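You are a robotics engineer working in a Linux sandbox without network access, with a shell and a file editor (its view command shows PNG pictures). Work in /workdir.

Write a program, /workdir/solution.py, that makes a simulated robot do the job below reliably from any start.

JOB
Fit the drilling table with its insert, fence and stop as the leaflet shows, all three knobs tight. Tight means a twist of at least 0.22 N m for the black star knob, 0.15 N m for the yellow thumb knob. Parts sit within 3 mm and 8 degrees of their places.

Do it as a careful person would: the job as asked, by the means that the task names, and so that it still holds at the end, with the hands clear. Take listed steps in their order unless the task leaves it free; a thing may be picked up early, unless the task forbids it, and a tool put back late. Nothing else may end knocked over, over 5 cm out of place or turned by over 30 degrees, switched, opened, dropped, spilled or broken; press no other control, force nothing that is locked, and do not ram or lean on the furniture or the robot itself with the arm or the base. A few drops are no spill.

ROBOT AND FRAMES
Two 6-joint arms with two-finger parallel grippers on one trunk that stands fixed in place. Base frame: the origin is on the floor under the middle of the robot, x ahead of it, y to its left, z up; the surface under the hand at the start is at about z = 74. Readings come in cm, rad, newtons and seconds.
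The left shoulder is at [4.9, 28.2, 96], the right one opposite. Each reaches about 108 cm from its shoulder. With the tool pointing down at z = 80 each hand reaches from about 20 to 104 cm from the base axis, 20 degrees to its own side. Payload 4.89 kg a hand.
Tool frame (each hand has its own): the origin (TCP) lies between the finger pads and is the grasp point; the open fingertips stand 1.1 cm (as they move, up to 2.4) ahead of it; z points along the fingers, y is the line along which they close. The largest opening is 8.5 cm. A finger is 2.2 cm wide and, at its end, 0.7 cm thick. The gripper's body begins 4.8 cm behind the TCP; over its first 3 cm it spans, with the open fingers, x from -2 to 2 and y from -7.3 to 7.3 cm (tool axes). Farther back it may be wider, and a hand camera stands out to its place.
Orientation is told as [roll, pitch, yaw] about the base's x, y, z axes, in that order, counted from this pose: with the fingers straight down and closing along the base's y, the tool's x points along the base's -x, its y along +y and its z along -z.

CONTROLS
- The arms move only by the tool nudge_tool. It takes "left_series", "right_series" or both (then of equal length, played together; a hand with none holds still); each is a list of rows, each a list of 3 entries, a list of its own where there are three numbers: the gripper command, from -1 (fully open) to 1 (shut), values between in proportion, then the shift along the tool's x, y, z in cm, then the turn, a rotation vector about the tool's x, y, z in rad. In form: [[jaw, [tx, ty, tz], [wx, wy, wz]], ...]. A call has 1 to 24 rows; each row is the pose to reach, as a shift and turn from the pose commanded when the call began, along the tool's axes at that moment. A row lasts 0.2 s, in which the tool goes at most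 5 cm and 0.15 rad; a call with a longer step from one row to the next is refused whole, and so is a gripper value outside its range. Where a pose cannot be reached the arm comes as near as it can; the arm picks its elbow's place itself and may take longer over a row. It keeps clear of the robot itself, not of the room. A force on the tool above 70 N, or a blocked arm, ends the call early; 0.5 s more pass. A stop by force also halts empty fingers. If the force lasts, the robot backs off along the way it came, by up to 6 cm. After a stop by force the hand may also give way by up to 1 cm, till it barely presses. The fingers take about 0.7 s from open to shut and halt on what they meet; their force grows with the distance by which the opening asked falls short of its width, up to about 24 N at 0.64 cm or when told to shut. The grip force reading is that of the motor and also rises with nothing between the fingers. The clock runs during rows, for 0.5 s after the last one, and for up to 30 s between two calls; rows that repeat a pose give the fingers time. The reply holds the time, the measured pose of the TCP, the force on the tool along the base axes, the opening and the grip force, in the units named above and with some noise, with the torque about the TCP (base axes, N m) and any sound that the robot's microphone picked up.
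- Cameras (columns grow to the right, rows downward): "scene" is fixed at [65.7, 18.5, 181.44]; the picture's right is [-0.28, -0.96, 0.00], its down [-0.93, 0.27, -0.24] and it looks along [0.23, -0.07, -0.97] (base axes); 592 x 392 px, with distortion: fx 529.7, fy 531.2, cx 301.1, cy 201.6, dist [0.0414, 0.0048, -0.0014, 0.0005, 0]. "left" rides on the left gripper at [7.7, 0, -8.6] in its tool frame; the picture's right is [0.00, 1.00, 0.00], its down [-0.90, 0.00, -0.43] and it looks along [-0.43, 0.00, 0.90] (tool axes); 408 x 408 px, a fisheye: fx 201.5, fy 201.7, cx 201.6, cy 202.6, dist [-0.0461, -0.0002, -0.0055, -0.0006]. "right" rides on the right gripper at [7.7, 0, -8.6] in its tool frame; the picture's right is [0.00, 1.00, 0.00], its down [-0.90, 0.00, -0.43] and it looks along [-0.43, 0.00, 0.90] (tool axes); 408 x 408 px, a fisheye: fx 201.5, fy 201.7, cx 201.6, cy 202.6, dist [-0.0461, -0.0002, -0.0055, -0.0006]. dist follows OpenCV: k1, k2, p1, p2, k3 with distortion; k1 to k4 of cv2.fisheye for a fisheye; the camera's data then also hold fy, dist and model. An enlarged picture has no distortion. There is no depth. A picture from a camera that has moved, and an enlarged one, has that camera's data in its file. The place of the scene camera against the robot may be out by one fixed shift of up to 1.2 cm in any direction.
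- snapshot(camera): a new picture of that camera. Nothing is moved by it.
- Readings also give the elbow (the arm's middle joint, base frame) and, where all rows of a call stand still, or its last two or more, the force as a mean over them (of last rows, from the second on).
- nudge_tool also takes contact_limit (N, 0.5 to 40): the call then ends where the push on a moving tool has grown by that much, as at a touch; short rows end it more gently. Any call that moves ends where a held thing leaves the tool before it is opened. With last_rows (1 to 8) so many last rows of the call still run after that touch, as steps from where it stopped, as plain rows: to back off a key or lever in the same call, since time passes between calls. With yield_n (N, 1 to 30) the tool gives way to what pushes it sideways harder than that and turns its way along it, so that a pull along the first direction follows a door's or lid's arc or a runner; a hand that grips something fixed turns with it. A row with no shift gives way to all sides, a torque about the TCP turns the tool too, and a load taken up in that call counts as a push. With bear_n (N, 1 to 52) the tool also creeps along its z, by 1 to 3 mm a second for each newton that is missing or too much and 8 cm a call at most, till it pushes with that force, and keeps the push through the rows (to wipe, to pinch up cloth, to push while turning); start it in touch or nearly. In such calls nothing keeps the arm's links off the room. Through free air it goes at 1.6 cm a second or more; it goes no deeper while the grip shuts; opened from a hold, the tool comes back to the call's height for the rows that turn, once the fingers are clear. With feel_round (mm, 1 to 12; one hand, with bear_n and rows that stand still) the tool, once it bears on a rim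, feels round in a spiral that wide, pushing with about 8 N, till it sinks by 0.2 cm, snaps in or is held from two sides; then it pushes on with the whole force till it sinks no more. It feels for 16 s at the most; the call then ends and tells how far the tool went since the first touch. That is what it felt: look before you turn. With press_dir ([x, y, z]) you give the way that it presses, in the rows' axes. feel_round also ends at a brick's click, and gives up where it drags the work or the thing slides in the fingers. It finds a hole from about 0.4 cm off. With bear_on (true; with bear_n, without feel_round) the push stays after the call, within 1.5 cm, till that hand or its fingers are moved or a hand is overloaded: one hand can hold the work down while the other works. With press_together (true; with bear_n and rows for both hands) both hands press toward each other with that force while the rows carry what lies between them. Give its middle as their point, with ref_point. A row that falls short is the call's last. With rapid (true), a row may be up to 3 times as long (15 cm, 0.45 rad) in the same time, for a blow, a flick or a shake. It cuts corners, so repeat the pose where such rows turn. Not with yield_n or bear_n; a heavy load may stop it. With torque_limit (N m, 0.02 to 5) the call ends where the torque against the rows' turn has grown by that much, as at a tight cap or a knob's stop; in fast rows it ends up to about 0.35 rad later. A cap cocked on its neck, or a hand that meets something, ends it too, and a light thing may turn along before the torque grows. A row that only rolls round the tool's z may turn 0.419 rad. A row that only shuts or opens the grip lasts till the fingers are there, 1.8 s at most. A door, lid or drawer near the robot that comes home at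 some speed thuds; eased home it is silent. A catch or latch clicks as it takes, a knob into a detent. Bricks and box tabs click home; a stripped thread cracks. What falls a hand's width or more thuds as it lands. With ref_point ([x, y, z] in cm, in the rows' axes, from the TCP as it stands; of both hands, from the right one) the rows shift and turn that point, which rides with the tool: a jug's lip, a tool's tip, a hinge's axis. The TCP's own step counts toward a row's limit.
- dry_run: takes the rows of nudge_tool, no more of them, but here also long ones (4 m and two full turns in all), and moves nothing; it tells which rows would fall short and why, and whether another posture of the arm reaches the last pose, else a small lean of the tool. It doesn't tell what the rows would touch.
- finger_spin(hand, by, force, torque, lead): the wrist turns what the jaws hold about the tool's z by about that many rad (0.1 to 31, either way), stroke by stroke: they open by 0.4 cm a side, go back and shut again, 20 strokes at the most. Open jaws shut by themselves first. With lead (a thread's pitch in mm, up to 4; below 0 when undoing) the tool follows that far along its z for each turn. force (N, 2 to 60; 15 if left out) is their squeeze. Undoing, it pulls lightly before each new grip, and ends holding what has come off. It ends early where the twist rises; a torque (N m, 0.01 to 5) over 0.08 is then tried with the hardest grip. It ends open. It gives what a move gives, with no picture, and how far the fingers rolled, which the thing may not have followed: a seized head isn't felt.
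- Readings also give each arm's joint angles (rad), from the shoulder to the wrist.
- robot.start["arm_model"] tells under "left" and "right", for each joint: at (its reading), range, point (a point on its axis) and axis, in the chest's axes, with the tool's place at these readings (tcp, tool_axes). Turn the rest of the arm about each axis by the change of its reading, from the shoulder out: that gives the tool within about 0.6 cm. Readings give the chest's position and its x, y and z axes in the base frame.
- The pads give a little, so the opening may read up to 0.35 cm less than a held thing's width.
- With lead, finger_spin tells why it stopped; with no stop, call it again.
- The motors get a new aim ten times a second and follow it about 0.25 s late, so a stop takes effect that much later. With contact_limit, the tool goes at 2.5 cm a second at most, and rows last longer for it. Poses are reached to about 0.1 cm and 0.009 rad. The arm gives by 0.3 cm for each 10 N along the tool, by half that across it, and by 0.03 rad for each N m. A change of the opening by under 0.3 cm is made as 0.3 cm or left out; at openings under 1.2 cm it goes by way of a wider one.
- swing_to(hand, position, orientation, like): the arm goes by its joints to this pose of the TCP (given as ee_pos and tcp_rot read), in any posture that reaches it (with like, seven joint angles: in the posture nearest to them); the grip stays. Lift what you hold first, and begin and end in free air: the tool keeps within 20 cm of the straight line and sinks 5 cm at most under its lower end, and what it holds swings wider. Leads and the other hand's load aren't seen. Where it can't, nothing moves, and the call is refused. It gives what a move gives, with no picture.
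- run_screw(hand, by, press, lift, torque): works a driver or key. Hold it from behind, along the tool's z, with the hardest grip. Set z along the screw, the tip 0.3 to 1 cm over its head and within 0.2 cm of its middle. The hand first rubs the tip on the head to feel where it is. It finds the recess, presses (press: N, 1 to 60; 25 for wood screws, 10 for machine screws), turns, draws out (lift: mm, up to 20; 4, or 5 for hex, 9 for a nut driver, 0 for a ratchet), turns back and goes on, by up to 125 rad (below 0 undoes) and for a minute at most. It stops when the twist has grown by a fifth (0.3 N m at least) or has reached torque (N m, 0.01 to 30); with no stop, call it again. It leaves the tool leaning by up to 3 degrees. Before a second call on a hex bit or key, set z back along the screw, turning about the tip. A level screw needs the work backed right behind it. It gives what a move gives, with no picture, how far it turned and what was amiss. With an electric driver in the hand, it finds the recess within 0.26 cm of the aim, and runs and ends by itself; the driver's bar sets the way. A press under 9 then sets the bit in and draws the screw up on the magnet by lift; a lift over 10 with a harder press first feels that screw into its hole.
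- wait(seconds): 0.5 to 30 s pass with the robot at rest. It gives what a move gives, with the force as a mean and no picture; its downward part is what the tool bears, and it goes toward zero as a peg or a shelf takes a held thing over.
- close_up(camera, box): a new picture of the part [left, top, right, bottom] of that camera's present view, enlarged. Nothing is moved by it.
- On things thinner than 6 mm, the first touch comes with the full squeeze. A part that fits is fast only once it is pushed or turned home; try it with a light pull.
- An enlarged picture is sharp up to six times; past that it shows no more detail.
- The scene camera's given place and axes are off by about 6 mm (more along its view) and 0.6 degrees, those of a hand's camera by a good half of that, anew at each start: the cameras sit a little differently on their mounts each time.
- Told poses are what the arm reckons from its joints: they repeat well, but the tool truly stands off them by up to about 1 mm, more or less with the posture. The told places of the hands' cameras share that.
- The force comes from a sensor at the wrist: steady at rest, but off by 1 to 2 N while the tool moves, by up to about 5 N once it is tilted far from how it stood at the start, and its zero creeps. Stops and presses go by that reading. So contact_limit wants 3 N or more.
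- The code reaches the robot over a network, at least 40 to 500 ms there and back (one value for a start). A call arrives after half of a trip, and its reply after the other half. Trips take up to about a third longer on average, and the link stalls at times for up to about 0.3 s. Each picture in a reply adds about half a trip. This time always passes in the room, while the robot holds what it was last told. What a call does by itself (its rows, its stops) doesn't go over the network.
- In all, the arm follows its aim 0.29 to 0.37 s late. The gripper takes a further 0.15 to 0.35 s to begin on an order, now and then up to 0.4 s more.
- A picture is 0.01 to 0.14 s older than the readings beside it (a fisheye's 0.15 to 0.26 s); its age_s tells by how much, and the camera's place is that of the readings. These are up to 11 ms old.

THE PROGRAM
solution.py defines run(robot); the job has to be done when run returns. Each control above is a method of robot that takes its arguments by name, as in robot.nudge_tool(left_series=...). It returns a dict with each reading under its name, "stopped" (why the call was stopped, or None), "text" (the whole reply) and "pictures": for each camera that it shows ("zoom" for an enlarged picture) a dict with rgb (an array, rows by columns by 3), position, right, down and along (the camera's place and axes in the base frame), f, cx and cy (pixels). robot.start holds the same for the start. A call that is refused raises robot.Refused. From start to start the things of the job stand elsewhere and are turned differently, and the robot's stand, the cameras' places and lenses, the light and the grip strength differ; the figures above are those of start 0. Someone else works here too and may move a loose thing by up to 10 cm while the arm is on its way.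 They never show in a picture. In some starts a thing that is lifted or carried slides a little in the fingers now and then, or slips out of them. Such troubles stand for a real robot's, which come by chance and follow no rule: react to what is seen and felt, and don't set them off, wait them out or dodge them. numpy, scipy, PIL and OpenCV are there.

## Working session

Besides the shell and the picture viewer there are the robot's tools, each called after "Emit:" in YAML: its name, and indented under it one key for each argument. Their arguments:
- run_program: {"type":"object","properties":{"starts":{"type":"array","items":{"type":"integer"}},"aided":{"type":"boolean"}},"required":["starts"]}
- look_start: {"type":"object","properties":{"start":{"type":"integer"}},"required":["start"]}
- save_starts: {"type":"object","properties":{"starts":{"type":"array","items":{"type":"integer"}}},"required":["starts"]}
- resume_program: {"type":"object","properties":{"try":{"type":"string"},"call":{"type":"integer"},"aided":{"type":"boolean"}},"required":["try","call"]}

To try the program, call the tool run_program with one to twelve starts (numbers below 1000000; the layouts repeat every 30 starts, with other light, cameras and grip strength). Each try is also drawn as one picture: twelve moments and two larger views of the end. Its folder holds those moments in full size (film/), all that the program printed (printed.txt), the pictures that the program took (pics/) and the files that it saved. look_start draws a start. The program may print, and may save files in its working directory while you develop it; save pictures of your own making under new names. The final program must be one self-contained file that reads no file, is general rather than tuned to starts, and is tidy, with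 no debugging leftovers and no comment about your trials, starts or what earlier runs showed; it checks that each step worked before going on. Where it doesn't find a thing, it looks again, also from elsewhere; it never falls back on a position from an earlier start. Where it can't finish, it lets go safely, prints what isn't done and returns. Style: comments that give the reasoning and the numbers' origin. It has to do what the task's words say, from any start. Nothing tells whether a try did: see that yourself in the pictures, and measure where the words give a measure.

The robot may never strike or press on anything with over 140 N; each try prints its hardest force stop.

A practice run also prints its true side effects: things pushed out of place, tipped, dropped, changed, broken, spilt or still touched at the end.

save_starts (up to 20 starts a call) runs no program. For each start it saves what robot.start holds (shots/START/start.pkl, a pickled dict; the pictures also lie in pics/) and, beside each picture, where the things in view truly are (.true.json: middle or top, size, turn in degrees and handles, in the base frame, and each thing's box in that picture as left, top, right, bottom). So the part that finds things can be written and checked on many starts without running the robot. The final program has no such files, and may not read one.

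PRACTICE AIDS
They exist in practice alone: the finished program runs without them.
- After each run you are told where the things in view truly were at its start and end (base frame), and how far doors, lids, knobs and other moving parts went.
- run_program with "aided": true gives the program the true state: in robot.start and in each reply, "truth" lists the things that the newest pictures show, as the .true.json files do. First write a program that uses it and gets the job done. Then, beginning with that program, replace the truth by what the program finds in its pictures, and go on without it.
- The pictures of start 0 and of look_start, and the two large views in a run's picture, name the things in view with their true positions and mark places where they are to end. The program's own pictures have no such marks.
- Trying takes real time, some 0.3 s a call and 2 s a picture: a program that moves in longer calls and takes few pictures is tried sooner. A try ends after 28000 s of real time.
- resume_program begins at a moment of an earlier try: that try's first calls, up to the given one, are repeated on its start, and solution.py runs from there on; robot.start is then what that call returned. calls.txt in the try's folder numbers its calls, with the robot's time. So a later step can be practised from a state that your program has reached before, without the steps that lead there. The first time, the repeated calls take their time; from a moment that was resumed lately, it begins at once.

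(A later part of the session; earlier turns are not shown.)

Emit:
run_program:
  starts: [3,5,8,12,16,17]
  aided: true

```text
start 3: the program ran to its end; ended at 20 s after 15 calls; force stops 0; side effects: none; picture: runs/011_start3/film.png
truly, at the start (base frame, cm): drilling table middle [85.0, 7.8, 76.7], turned -93.0 degrees; drilling insert middle [86.2, 31.7, 75.6], turned -86.0 degrees; drilling fence middle [93.6, 39.2, 78.1], turned -86.0 degrees; fence stop middle [85.5, 45.7, 77.5], turned -86.0 degrees; fence washer middle [89.5, -12.5, 75.8], turned -90.0 degrees; fence washer middle [96.5, -12.5, 75.8], turned -90.0 degrees; black star knob middle [96.5, -20.5, 76.9], turned -90.0 degrees; black star knob middle [90.5, -26.0, 76.9], turned -90.0 degrees; yellow thumb knob middle [96.5, -32.0, 76.3], turned -90.0 degrees; fence board middle [89.2, 38.9, 74.4], turned -86.0 degrees
truly, at the end (base frame, cm): drilling table middle [85.0, 7.8, 76.7], turned -93.0 degrees; drilling insert middle [86.2, 31.7, 75.6], turned -86.0 degrees; drilling fence middle [93.6, 39.2, 78.1], turned -86.0 degrees; fence stop middle [85.5, 45.7, 77.5], turned -86.0 degrees; fence washer middle [89.5, -12.5, 75.8], turned -90.0 degrees; fence washer middle [96.5, -12.5, 75.8], turned -90.0 degrees; black star knob middle [96.5, -20.5, 76.9], turned -90.0 degrees; black star knob middle [90.5, -26.0, 76.9], turned -90.0 degrees; yellow thumb knob middle [96.5, -32.0, 76.3], turned -90.0 degrees; knob board middle [93.0, -22.5, 74.8], turned -90.0 degrees; fence board middle [89.2, 38.9, 74.4], turned -86.0 degrees; drilling table leaflet middle [121.9, 4.2, 87.3], turned -90.0 degrees
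t 2.2 left aim [ 52  48 102] at [51.93, 48.02, 102.02] [-0.002, -0.002, 0.0] F [0.3, -0.4, 0.2] T [0.04, 0.06, 0.01] gap 8.51 0.1 stop None []
t 4.3 right aim [ 52 -48 102] at [51.99, -48.07, 101.98] [0.004, 0.0, 0.0] F [0.0, 0.8, -0.7] T [-0.13, 0.0, 0.01] gap 8.51 0.1 stop None []
t 7.5 left aim [87 41 92] at [86.98, 41.0, 91.98] [0.0, 0.002, 0.0] F [0.0, 0.5, 0.5] T [-0.08, -0.01, 0.0] gap 8.51 0.0 stop None []
t 12.0 left aim [82  8 92] at [82.13, 8.09, 91.98] [0.0, 0.0, 0.0] F [0.3, 0.0, 0.3] T [-0.01, 0.04, 0.0] gap 8.51 0.0 stop None []
t 17.8 right aim [ 86 -22  92] at [85.99, -22.1, 92.05] [0.0, 0.0, 0.0] F [-0.5, -0.2, -0.6] T [0.02, -0.08, 0.0] gap 8.51 0.0 stop None []

start 5: the program ran to its end; ended at 18 s after 15 calls; force stops 0; side effects: none; picture: runs/011_start5/film.png
truly, at the start (base frame, cm): drilling table middle [85.3, 7.7, 76.7], turned -87.0 degrees; drilling insert middle [88.7, 33.6, 75.6], turned -96.0 degrees; drilling fence middle [97.3, 39.7, 78.1], turned -96.0 degrees; fence stop middle [90.4, 47.5, 77.5], turned -96.0 degrees; fence washer middle [89.5, -12.5, 75.8], turned -90.0 degrees; fence washer middle [96.5, -12.5, 75.8], turned -90.0 degrees; black star knob middle [96.5, -20.5, 76.9], turned -90.0 degrees; black star knob middle [90.5, -26.0, 76.9], turned -90.0 degrees; yellow thumb knob middle [96.5, -32.0, 76.3], turned -90.0 degrees; knob board middle [93.0, -22.5, 74.8], turned -90.0 degrees
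truly, at the end (base frame, cm): drilling table middle [85.3, 7.7, 76.7], turned -87.0 degrees; drilling insert middle [88.7, 33.6, 75.6], turned -96.0 degrees; drilling fence middle [97.3, 39.7, 78.1], turned -96.0 degrees; fence stop middle [90.4, 47.5, 77.5], turned -96.0 degrees; fence washer middle [89.5, -12.5, 75.8], turned -90.0 degrees; fence washer middle [96.5, -12.5, 75.8], turned -90.0 degrees; black star knob middle [96.5, -20.5, 76.9], turned -90.0 degrees; black star knob middle [90.5, -26.0, 76.9], turned -90.0 degrees; yellow thumb knob middle [96.5, -32.0, 76.3], turned -90.0 degrees; knob board middle [93.0, -22.5, 74.8], turned -90.0 degrees; fence board middle [92.9, 40.1, 74.4], turned -96.0 degrees; drilling table leaflet middle [120.7, 10.4, 87.3], turned -88.0 degrees
t 1.8 left aim [ 52  48 102] at [51.97, 48.02, 102.0] [-0.005, 0.0, 0.0] F [0.1, 0.0, -0.1] T [0.03, 0.02, 0.0] gap 8.53 0.0 stop None []
t 4.2 right aim [ 52 -48 102] at [51.99, -48.04, 102.0] [0.004, -0.002, 0.0] F [-0.4, -0.2, -0.3] T [0.03, -0.03, -0.01] gap 8.53 0.0 stop None []
t 8.0 left aim [87 41 92] at [87.04, 40.96, 91.96] [0.0, 0.003, 0.0] F [0.8, -0.2, -0.4] T [0.02, 0.11, 0.01] gap 8.53 0.1 stop None []
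t 12.2 left aim [82  8 92] at [81.96, 7.99, 91.82] [0.004, 0.002, 0.0] F [0.3, -0.1, -0.2] T [0.0, 0.04, 0.0] gap 8.53 0.2 stop None []
t 16.8 right aim [ 86 -22  92] at [85.94, -21.95, 91.94] [-0.002, 0.004, 0.0] F [-0.4, -0.7, -0.4] T [0.1, -0.08, 0.0] gap 8.53 0.0 stop None []

start 8: the program ran to its end; ended at 21 s after 15 calls; force stops 0; side effects: none; picture: runs/011_start8/film.png
truly, at the start (base frame, cm): drilling table middle [85.7, 8.9, 76.7], turned -89.0 degrees; drilling insert middle [87.7, 34.0, 75.6], turned -87.0 degrees; drilling fence middle [95.2, 41.4, 78.1], turned -87.0 degrees; fence stop middle [87.2, 48.0, 77.5], turned -87.0 degrees; fence washer middle [90.1, -12.0, 75.8], turned -97.0 degrees; fence washer middle [97.1, -12.8, 75.8], turned -97.0 degrees; black star knob middle [96.1, -20.8, 76.9], turned -97.0 degrees; black star knob middle [89.4, -25.5, 76.9], turned -97.0 degrees; yellow thumb knob middle [94.6, -32.2, 76.3], turned -97.0 degrees; fence board middle [90.9, 41.2, 74.4], turned -87.0 degrees
truly, at the end (base frame, cm): drilling table middle [85.7, 8.9, 76.7], turned -89.0 degrees; drilling insert middle [87.7, 34.0, 75.6], turned -87.0 degrees; drilling fence middle [95.2, 41.4, 78.1], turned -87.0 degrees; fence stop middle [87.2, 48.0, 77.5], turned -87.0 degrees; fence washer middle [90.1, -12.0, 75.8], turned -97.0 degrees; fence washer middle [97.1, -12.8, 75.8], turned -97.0 degrees; black star knob middle [96.1, -20.8, 76.9], turned -97.0 degrees; black star knob middle [89.4, -25.5, 76.9], turned -97.0 degrees; yellow thumb knob middle [94.6, -32.2, 76.3], turned -97.0 degrees; knob board middle [92.3, -22.3, 74.8], turned -97.0 degrees; fence board middle [90.9, 41.2,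 74.4], turned -87.0 degrees; drilling table leaflet middle [121.4, 10.2, 87.3], turned -90.0 degrees
t 1.9 left aim [ 52  48 102] at [51.99, 48.02, 102.04] [-0.004, -0.003, 0.0] F [0.2, -1.6, -0.2] T [0.23, 0.02, 0.0] gap 8.51 0.0 stop None []
t 3.8 right aim [ 52 -48 102] at [52.02, -48.01, 101.96] [-0.004, 0.004, 0.0] F [-0.3, -0.7, -0.4] T [0.1, -0.04, 0.0] gap 8.51 0.0 stop None []
t 7.8 left aim [87 41 92] at [86.99, 40.97, 91.88] [-0.002, 0.002, 0.0] F [0.0, -1.0, 0.2] T [0.15, -0.01, 0.01] gap 8.51 0.1 stop None []
t 12.8 left aim [82  8 92] at [82.05, 8.11, 91.91] [0.002, 0.0, 0.0] F [-0.3, -0.7, 0.0] T [0.1, -0.05, 0.0] gap 8.51 0.0 stop None []
t 19.0 right aim [ 86 -22  92] at [85.95, -22.13, 92.08] [0.0, 0.0, 0.0] F [1.1, 0.5, -0.9] T [-0.06, 0.16, -0.01] gap 8.51 0.0 stop None []

start 12: the program ran to its end; ended at 19 s after 15 calls; force stops 0; side effects: none; picture: runs/011_start12/film.png
truly, at the start (base frame, cm): drilling table middle [85.3, 7.0, 76.7], turned -90.0 degrees; drilling insert middle [90.9, 33.3, 75.6], turned -76.0 degrees; drilling fence middle [96.9, 42.0, 78.1], turned -76.0 degrees; fence stop middle [87.7, 47.0, 77.5], turned -76.0 degrees; fence washer middle [89.5, -12.5, 75.8], turned -90.0 degrees; fence washer middle [96.5, -12.5, 75.8], turned -90.0 degrees; black star knob middle [96.5, -20.5, 76.9], turned -90.0 degrees; black star knob middle [90.5, -26.0, 76.9], turned -90.0 degrees; yellow thumb knob middle [96.5, -32.0, 76.3], turned -90.0 degrees; knob board middle [93.0, -22.5, 74.8], turned -90.0 degrees
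truly, at the end (base frame, cm): drilling table middle [85.3, 7.0, 76.7], turned -90.0 degrees; drilling insert middle [90.9, 33.3, 75.6], turned -76.0 degrees; drilling fence middle [96.9, 42.0, 78.1], turned -76.0 degrees; fence stop middle [87.7, 47.0, 77.5], turned -76.0 degrees; fence washer middle [89.5, -12.5, 75.8], turned -90.0 degrees; fence washer middle [96.5, -12.5, 75.8], turned -90.0 degrees; black star knob middle [96.5, -20.5, 76.9], turned -90.0 degrees; black star knob middle [90.5, -26.0, 76.9], turned -90.0 degrees; yellow thumb knob middle [96.5, -32.0, 76.3], turned -90.0 degrees; knob board middle [93.0, -22.5, 74.8], turned -90.0 degrees; fence board middle [92.6, 41.0, 74.4], turned -76.0 degrees; drilling table leaflet middle [120.4, 9.8, 87.3], turned -90.0 degrees
t 1.9 left aim [ 52  48 102] at [52.03, 48.04, 102.04] [-0.004, -0.002, 0.002] F [0.1, 0.2, -0.2] T [0.0, 0.0, -0.01] gap 8.5 0.1 stop None []
t 3.9 right aim [ 52 -48 102] at [51.99, -48.06, 102.0] [0.002, -0.002, 0.0] F [0.6, 0.6, -0.1] T [-0.1, 0.11, 0.0] gap 8.5 0.0 stop None []
t 7.3 left aim [87 41 92] at [86.97, 40.87, 91.99] [0.0, 0.002, 0.001] F [0.1, 0.3, 0.4] T [-0.05, 0.0, 0.01] gap 8.5 0.1 stop None []
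t 11.1 left aim [82  8 92] at [81.86, 8.0, 92.02] [0.002, 0.0, 0.001] F [-0.2, 0.5, -0.1] T [-0.08, -0.02, -0.01] gap 8.5 0.0 stop None []
t 16.3 right aim [ 86 -22  92] at [85.99, -22.12, 92.06] [0.0, 0.0, 0.0] F [0.2, -0.2, -0.3] T [0.03, 0.05, -0.01] gap 8.5 0.1 stop None []

start 16: the program ran to its end; ended at 21 s after 15 calls; force stops 0; side effects: none; picture: runs/011_start16/film.png
truly, at the start (base frame, cm): drilling table middle [86.1, 7.4, 76.7], turned -92.0 degrees; drilling insert middle [84.9, 34.2, 75.6], turned -105.0 degrees; drilling fence middle [94.3, 38.9, 78.1], turned -105.0 degrees; fence stop middle [88.8, 47.7, 77.5], turned -105.0 degrees; fence washer middle [89.4, -12.3, 75.8], turned -92.0 degrees; fence washer middle [96.4, -12.6, 75.8], turned -92.0 degrees; black star knob middle [96.2, -20.6, 76.9], turned -92.0 degrees; black star knob middle [90.0, -25.9, 76.9], turned -92.0 degrees; yellow thumb knob middle [95.8, -32.0, 76.3], turned -92.0 degrees; knob board middle [92.6, -22.4, 74.8], turned -92.0 degrees; fence board middle [90.1, 40.0, 74.4], turned -105.0 degrees
truly, at the end (base frame, cm): drilling table middle [86.1, 7.4, 76.7], turned -92.0 degrees; drilling insert middle [84.9, 34.2, 75.6], turned -105.0 degrees; drilling fence middle [94.3, 38.9, 78.1], turned -105.0 degrees; fence stop middle [88.8, 47.7, 77.5], turned -105.0 degrees; fence washer middle [89.4, -12.3, 75.8], turned -92.0 degrees; fence washer middle [96.4, -12.6, 75.8], turned -92.0 degrees; black star knob middle [96.2, -20.6, 76.9], turned -92.0 degrees; black star knob middle [90.0, -25.9, 76.9], turned -92.0 degrees; yellow thumb knob middle [95.8, -32.0, 76.3], turned -92.0 degrees; knob board middle [92.6,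 -22.4, 74.8], turned -92.0 degrees; fence board middle [90.1, 40.0, 74.4], turned -105.0 degrees; drilling table leaflet middle [119.5, 4.8, 87.3], turned -85.0 degrees
t 2.1 left aim [ 52  48 102] at [51.98, 47.98, 101.96] [-0.003, -0.002, 0.0] F [0.2, 0.2, 0.5] T [-0.03, 0.03, 0.0] gap 8.52 0.0 stop None []
t 3.8 right aim [ 52 -48 102] at [51.94, -47.93, 102.01] [0.0, -0.003, 0.002] F [0.2, 0.5, 0.3] T [-0.08, 0.04, 0.02] gap 8.52 0.2 stop None []
t 7.8 left aim [87 41 92] at [86.94, 41.12, 92.09] [0.0, 0.0, 0.002] F [0.8, 0.3, -0.2] T [-0.04, 0.11, -0.01] gap 8.52 0.0 stop None []
t 13.3 left aim [82  8 92] at [82.05, 8.08, 92.0] [0.0, 0.0, 0.002] F [-0.1, 0.2, 1.0] T [-0.03, -0.01, -0.01] gap 8.52 0.1 stop None []
t 19.2 right aim [ 86 -22  92] at [86.05, -22.15, 92.11] [-0.002, 0.0, 0.001] F [0.4, -0.2, 0.7] T [0.04, 0.06, 0.01] gap 8.52 0.0 stop None []

start 17: the program ran to its end; ended at 21 s after 15 calls; force stops 0; side effects: none; picture: runs/011_start17/film.png
truly, at the start (base frame, cm): drilling table middle [86.8, 7.2, 76.7], turned -85.0 degrees; drilling insert middle [88.9, 33.2, 75.6], turned -88.0 degrees; drilling fence middle [96.5, 40.4, 78.1], turned -88.0 degrees; fence stop middle [88.7, 47.2, 77.5], turned -88.0 degrees; fence washer middle [89.5, -12.5, 75.8], turned -90.0 degrees; fence washer middle [96.5, -12.5, 75.8], turned -90.0 degrees; black star knob middle [96.5, -20.5, 76.9], turned -90.0 degrees; black star knob middle [90.5, -26.0, 76.9], turned -90.0 degrees; yellow thumb knob middle [96.5, -32.0, 76.3], turned -90.0 degrees; fence board middle [92.2, 40.3, 74.4], turned -88.0 degrees; knob board middle [93.0, -22.5, 74.8], turned -90.0 degrees
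truly, at the end (base frame, cm): drilling table middle [86.8, 7.2, 76.7], turned -85.0 degrees; drilling insert middle [88.9, 33.2, 75.6], turned -88.0 degrees; drilling fence middle [96.5, 40.4, 78.1], turned -88.0 degrees; fence stop middle [88.7, 47.2, 77.5], turned -88.0 degrees; fence washer middle [89.5, -12.5, 75.8], turned -90.0 degrees; fence washer middle [96.5, -12.5, 75.8], turned -90.0 degrees; black star knob middle [96.5, -20.5, 76.9], turned -90.0 degrees; black star knob middle [90.5, -26.0, 76.9], turned -90.0 degrees; yellow thumb knob middle [96.5, -32.0, 76.3], turned -90.0 degrees; knob board middle [93.0, -22.5, 74.8], turned -90.0 degrees; drilling table leaflet middle [119.3, 6.3, 87.3], turned -89.0 degrees; fence board middle [92.2, 40.3, 74.4], turned -88.0 degrees
t 2.0 left aim [ 52  48 102] at [52.0, 48.0, 102.0] [-0.004, -0.002, 0.0] F [-0.1, -0.3, 0.0] T [0.05, 0.0, 0.0] gap 8.51 0.0 stop None []
t 4.1 right aim [ 52 -48 102] at [51.93, -48.04, 102.02] [0.003, -0.002, 0.0] F [0.0, 0.2, 0.4] T [-0.04, 0.04, -0.01] gap 8.51 0.2 stop None []
t 8.5 left aim [87 41 92] at [86.99, 41.0, 91.97] [0.0, 0.002, 0.0] F [-0.4, 0.1, -0.2] T [-0.02, -0.06, 0.01] gap 8.51 0.0 stop None []
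t 12.8 left aim [82  8 92] at [81.93, 7.98, 92.02] [0.002, 0.0, 0.0] F [-0.1, 0.1, -0.3] T [-0.01, 0.0, -0.01] gap 8.51 0.0 stop None []
t 18.4 right aim [ 86 -22  92] at [85.98, -22.02, 92.1] [0.0, 0.0, 0.0] F [0.0, 0.1, 0.5] T [-0.06, 0.01, 0.0] gap 8.51 0.1 stop None []
```

```bash
cd /workdir && ls -la . src dev runs && cat src/a_base.py src/b_shapes.py
```

```text
.:
total 40
drwxr-xr-x  8 agent agent 4096 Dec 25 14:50 .
drwxr-xr-x 22 root  root  4096 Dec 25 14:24 ..
drwxr-xr-x  2 agent agent 4096 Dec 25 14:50 dev
drwxr-xr-x  2 agent agent 4096 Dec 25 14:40 pics
drwxr-xr-x 17 agent agent 4096 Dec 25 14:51 runs
drwxr-xr-x 22 agent agent 4096 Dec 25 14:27 shots
-rw-r--r--  1 agent agent 4162 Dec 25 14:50 solution.py
drwxr-xr-x  2 agent agent 4096 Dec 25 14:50 src
drwxr-xr-x  3 agent agent 4096 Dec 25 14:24 start0

dev:
total 64
drwxr-xr-x 2 agent agent 4096 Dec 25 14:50 .
drwxr-xr-x 8 agent agent 4096 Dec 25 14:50 ..
-rw-r--r-- 1 agent agent 1178 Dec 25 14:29 e1.py
-rw-r--r-- 1 agent agent 1172 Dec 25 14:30 e2.py
-rw-r--r-- 1 agent agent 1649 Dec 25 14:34 e3.py
-rw-r--r-- 1 agent agent 1052 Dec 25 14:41 e4.py
-rw-r--r-- 1 agent agent 1601 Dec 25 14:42 e5.py
-rw-r--r-- 1 agent agent 1204 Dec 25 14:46 e6.py
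-rw-r--r-- 1 agent agent 1004 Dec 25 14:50 e7.py
-rw-r--r-- 1 agent agent 6469 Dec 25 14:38 geo.py
-rw-r--r-- 1 agent agent 1870 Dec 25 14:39 geo2.py
-rw-r--r-- 1 agent agent 1981 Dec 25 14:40 geo3.py
-rw-r--r-- 1 agent agent 3158 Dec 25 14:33 lib0.py
-rw-r--r-- 1 agent agent  538 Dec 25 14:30 mont.py
-rw-r--r-- 1 agent agent  641 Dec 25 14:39 tab.pkl

runs:
total 68
drwxr-xr-x 17 agent agent 4096 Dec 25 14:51 .
drwxr-xr-x  8 agent agent 4096 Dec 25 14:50 ..
drwxr-xr-x  4 agent agent 4096 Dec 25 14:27 002_start0
drwxr-xr-x  4 agent agent 4096 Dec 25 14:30 003_start0
drwxr-xr-x  4 agent agent 4096 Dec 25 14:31 004_start0
drwxr-xr-x  4 agent agent 4096 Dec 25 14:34 005_start0
drwxr-xr-x  4 agent agent 4096 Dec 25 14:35 006_start0
drwxr-xr-x  4 agent agent 4096 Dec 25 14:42 007_start0
drwxr-xr-x  4 agent agent 4096 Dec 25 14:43 008_start0
drwxr-xr-x  4 agent agent 4096 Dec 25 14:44 009_start0
drwxr-xr-x  4 agent agent 4096 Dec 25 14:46 010_start0
drwxr-xr-x  4 agent agent 4096 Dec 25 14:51 011_start12
drwxr-xr-x  4 agent agent 4096 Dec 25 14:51 011_start16
drwxr-xr-x  4 agent agent 4096 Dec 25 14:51 011_start17
drwxr-xr-x  4 agent agent 4096 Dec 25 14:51 011_start3
drwxr-xr-x  4 agent agent 4096 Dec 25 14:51 011_start5
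drwxr-xr-x  4 agent agent 4096 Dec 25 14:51 011_start8

src:
total 36
drwxr-xr-x 2 agent agent  4096 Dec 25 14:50 .
drwxr-xr-x 8 agent agent  4096 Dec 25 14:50 ..
-rw-r--r-- 1 agent agent  1713 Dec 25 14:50 a_base.py
-rw-r--r-- 1 agent agent  7260 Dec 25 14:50 b_shapes.py
-rw-r--r-- 1 agent agent 13264 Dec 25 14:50 c_vision.py
"""Fit the drilling table as its leaflet shows.

Order of the leaflet: insert, fence, two washers, two star knobs, stop, thumb knob.

An upright hand cannot reach the table's studs where the table stands, so the table is drawn
nearer first and slid back at the end. Every thing is found by fitting a model of its edges to
enlarged pictures: roughly with the scene camera, then finely with the camera of the hand that
handles it, and once more in the fingers just before it is fitted.

Lengths are in cm, angles in rad, poses are 4 x 4 matrices in the base frame.
"""
import cv2
import numpy as np
from scipy.spatial.transform import Rotation


# ------------------------------------------------------------------------------------ poses

def pose(position=(0, 0, 0), rotation=None):
    T = np.eye(4)
    T[:3, 3] = position
    if rotation is not None:
        T[:3, :3] = rotation
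    return T


def turn(vector):
    return Rotation.from_rotvec(vector).as_matrix()


def rotvec(rotation):
    return Rotation.from_matrix(rotation).as_rotvec()


def flat(x, y, z, yaw=0.0):
    """The pose of an upright thing."""
    return pose((x, y, z), turn((0, 0, yaw)))


def apply(T, points):
    return np.asarray(points, float) @ T[:3, :3].T + T[:3, 3]


def shifted(T, by):
    return pose(T[:3, 3] + by, T[:3, :3])


def yaw_of(T):
    return np.arctan2(T[1, 0] - T[0, 1], T[0, 0] + T[1, 1])


def tilt_of(T):
    return np.arccos(np.clip(T[2, 2], -1, 1))


def wrap(angle, period=2 * np.pi):
    return (angle + period / 2) % period - period / 2


def unit(v):
    return v / np.maximum(np.linalg.norm(v, axis=-1, keepdims=True), 1e-9)


inverse, norm = np.linalg.inv, np.linalg.norm
UP = np.array([0.0, 0.0, 1.0])


# ----------------------------------------------------------------------------------- models
# All sizes were measured by fitting these same models to close pictures from many sides. A
# thing's x points away from the robot and its y to the left when it stands as in the leaflet.

BENCH_Z = 74.0
TABLE_THICKNESS = 2.5
POCKET_X, POCKET_HALF, NOTCH_HALF_WIDTH, NOTCH_END = -4.0, 2.56, 1.21, 4.11
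STUD_X, STUD_Y, STUD_HEIGHT = 6.5, 10.0, 3.0
INSERT_HEIGHT = 1.4
FENCE_HEIGHT, FOOT_HEIGHT, HOLE_X = 4.2, 1.5, 3.4
PIN_Y, PIN_HEIGHT = 3.5, 6.4                  # the fence's own stud, called the pin here
STOP_HEIGHT, TAB_UNDERSIDE = 5.2, 4.0
WASHER_HEIGHT = 0.3


def line(a, b, step):
    """Points and directions along an edge, short of its rounded corners."""
    a, b = np.array(a, float), np.array(b, float)
    n = int(np.clip(norm(b - a) / step, 3, 30))
    along = 0.06 + 0.88 * (np.arange(n) + 0.5) / n
    return a + along[:, None] * (b - a), np.tile(unit(b - a), (n, 1))


def outline(corners, z, step):
    return [line((*a, z), (*b, z), step) for a, b in zip(corners, corners[1:] + corners[:1])]


def ring(x, y, z, radius, n, lobe=0.0):
    """A circle, or with lobe the six-lobed rim of a knob (one lobe on the x axis)."""
    def at(a):
        r = radius + lobe * np.cos(6 * a)
        return np.c_[x + r * np.cos(a), y + r * np.sin(a), np.full(n, z)]
    a = np.arange(n) * 2 * np.pi / n
    return at(a), unit(at(a + 1e-3) - at(a - 1e-3))


def box_edges(low, high, step):
    corners = [(low[0], low[1]), (high[0], low[1]), (high[0], high[1]), (low[0], high[1])]
    return (outline(corners, low[2], step) + outline(corners, high[2], step)
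            + [line((*c, low[2]), (*c, high[2]), step) for c in corners])


def behind_box(points, eye, low, high, margin=0.03):
    ray = eye - points
    ray = np.where(abs(ray) < 1e-9, 1e-9, ray)
    a, b = (np.add(low, margin) - points) / ray, (np.subtract(high, margin) - points) / ray
    enter, leave = np.minimum(a, b).max(1), np.maximum(a, b).min(1)
    return (enter < leave) & (leave > 0) & (enter < 1)


def behind_post(points, eye, x, y, radius, z0, z1, margin=0.03):
    ray = eye - points
    ray = np.where(abs(ray) < 1e-9, 1e-9, ray)
    a, b = (z0 + margin - points[:, 2]) / ray[:, 2], (z1 - margin - points[:, 2]) / ray[:, 2]
    enter, leave = np.maximum(np.minimum(a, b), 0), np.minimum(np.maximum(a, b), 1)
    start, across = points[:, :2] - (x, y), ray[:, :2]
    nearest = np.clip(-(start * across).sum(1) / (across ** 2).sum(1), enter, leave)
    return (enter < leave) & (norm(start + nearest[:, None] * across, axis=1) < radius - margin)


class Shape:
    """Edges to look for, and the solids (boxes, upright cylinders) that hide what is behind."""

    def __init__(self, name, edges, colour, boxes=(), posts=(), flanks=(), period=2 * np.pi):
        self.name, self.colour, self.period = name, colour, period
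        self.boxes, self.posts, self.flanks = boxes, posts, flanks
        self.points = np.vstack([e[0] for e in edges])
        self.directions = np.vstack([e[1] for e in edges])
        low, high = self.points.min(0), self.points.max(0)
        self.middle, self.radius = (low + high) / 2, norm(high - low) / 2
        # Points inside the solids: in a picture they must have the thing's colour.
        share = np.random.default_rng(0).uniform(0.12, 0.88, (40, 3))
        circle = np.c_[np.cos(np.arange(24) * 2.4), np.sin(np.arange(24) * 2.4)]
        self.core = np.vstack(
            [a + share * np.subtract(b, a) for a, b in boxes]
            + [np.c_[(x, y) + 0.7 * r * circle, z0 + share[:24, 2] * (z1 - z0)]
               for x, y, r, z0, z1 in posts if r > 0.5])

    def hides(self, points, eye, margin=0.03):
        hidden = np.zeros(len(points), bool)
        for box in self.boxes:
            hidden |= behind_box(points, eye, *box, margin)
        for post in self.posts:
            hidden |= behind_post(points, eye, *post, margin)
        return hidden

    def seen_from(self, eye):
        """Edge points and directions in view from eye, with the outlines of round flanks."""
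        edges = [(self.points, self.directions)]
        for radius, z0, z1 in self.flanks:
            bearing = np.arctan2(eye[1], eye[0])
            grazing = np.arccos(min(1.0, radius / max(norm(eye[:2]), 1e-6)))
            for a in (bearing + grazing, bearing - grazing):
                foot = (radius * np.cos(a), radius * np.sin(a))
                edges.append(line((*foot, z0), (*foot, z1), 0.15))
        points, directions = (np.vstack([e[k] for e in edges]) for k in (0, 1))
        seen = ~self.hides(points, eye)
        return points[seen], directions[seen]


def make_table():
    p, n, e = POCKET_HALF, NOTCH_HALF_WIDTH, NOTCH_END
    half = [(-p, -p), (-p, -n), (-e, -n), (-e, n), (-p, n), (-p, p)]
    pocket = [(POCKET_X + s * x, s * y) for s in (1, -1) for x, y in half]
    edges = (outline([(-9.5, -13.5), (9.5, -13.5), (9.5, 13.5), (-9.5, 13.5)], 0, 0.5)
             + outline(pocket, 0, 0.35)
             + outline([(0.6, -12.5), (2.0, -12.5), (2.0, 12.5), (0.6, 12.5)], 0, 1.2))  # ruler
    return Shape('table', edges, 'pale', boxes=[((-9.5, -13.5, -0.1), (9.5, 13.5, 0))])


def make_fence():
    wall = (-0.88, -12.5, 0), (0.88, 12.5, FENCE_HEIGHT)
    foot = (0, -12.5, 0), (5.4, 12.5, FOOT_HEIGHT)
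    edges = (box_edges(*wall, 0.4) + box_edges((0.88, -12.5, 0), foot[1], 0.5)
             + [ring(HOLE_X, y, FOOT_HEIGHT, 0.46, 20) for y in (STUD_Y, -STUD_Y)])
    return Shape('fence', edges, 'wood', boxes=[wall, foot],
                 posts=[(0, PIN_Y, 0.3, FENCE_HEIGHT, PIN_HEIGHT)])


def make_stop():
    """Its origin is on the axis of its hole, level with the underside of its block."""
    block = (-3.35, -1.69, 0), (-0.93, 1.69, STOP_HEIGHT)
    tab = (-1.5, -1.69, TAB_UNDERSIDE), (1.08, 1.69, STOP_HEIGHT)
    edges = (box_edges(*block, 0.3) + box_edges((-0.93, -1.69, TAB_UNDERSIDE), tab[1], 0.3)
             + [ring(0, 0, STOP_HEIGHT, 0.367, 28)])
    return Shape('stop', edges, 'red', boxes=[block, tab])


def make_knob(name, colour, radius, lobe, height, neck, hub, cap):
    bevel = 0.05
    edges = [ring(0, 0, height - bevel, radius, 72, lobe), ring(0, 0, neck + bevel, radius, 72, lobe),
             ring(0, 0, 0, hub, 36), ring(0, 0, height, cap, 36)]
    knob = Shape(name, edges, colour, flanks=[(hub, 0, neck)], period=np.pi / 3,
                 posts=[(0, 0, hub, 0, neck), (0, 0, radius - lobe / 2, neck + bevel, height - bevel)])
    knob.height, knob.neck = height, neck
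    knob.across_flats = 2 * (radius + lobe) * 0.92       # the pads rest on two lobes each
    return knob


INSERT_BOX = (-2.49, -2.49, 0), (2.49, 2.49, INSERT_HEIGHT - 0.03)
TABLE, FENCE, STOP = make_table(), make_fence(), make_stop()
INSERT = Shape('insert', box_edges(*INSERT_BOX, 0.25), 'brown', boxes=[INSERT_BOX], period=np.pi / 2)
WASHER = Shape('washer', [ring(0, 0, WASHER_HEIGHT, 1.2, 60), ring(0, 0, 0, 1.2, 30),
                          ring(0, 0, WASHER_HEIGHT, 0.44, 30)],
               'steel', posts=[(0, 0, 1.2, 0, WASHER_HEIGHT)], period=0)
STAR = make_knob('star knob', 'black', 1.91, 0.138, 4.1, 2.83, 0.85, 0.835)
THUMB = make_knob('thumb knob', 'yellow', 1.37, 0.11, 2.8, 1.61, 0.74, 0.56)
```

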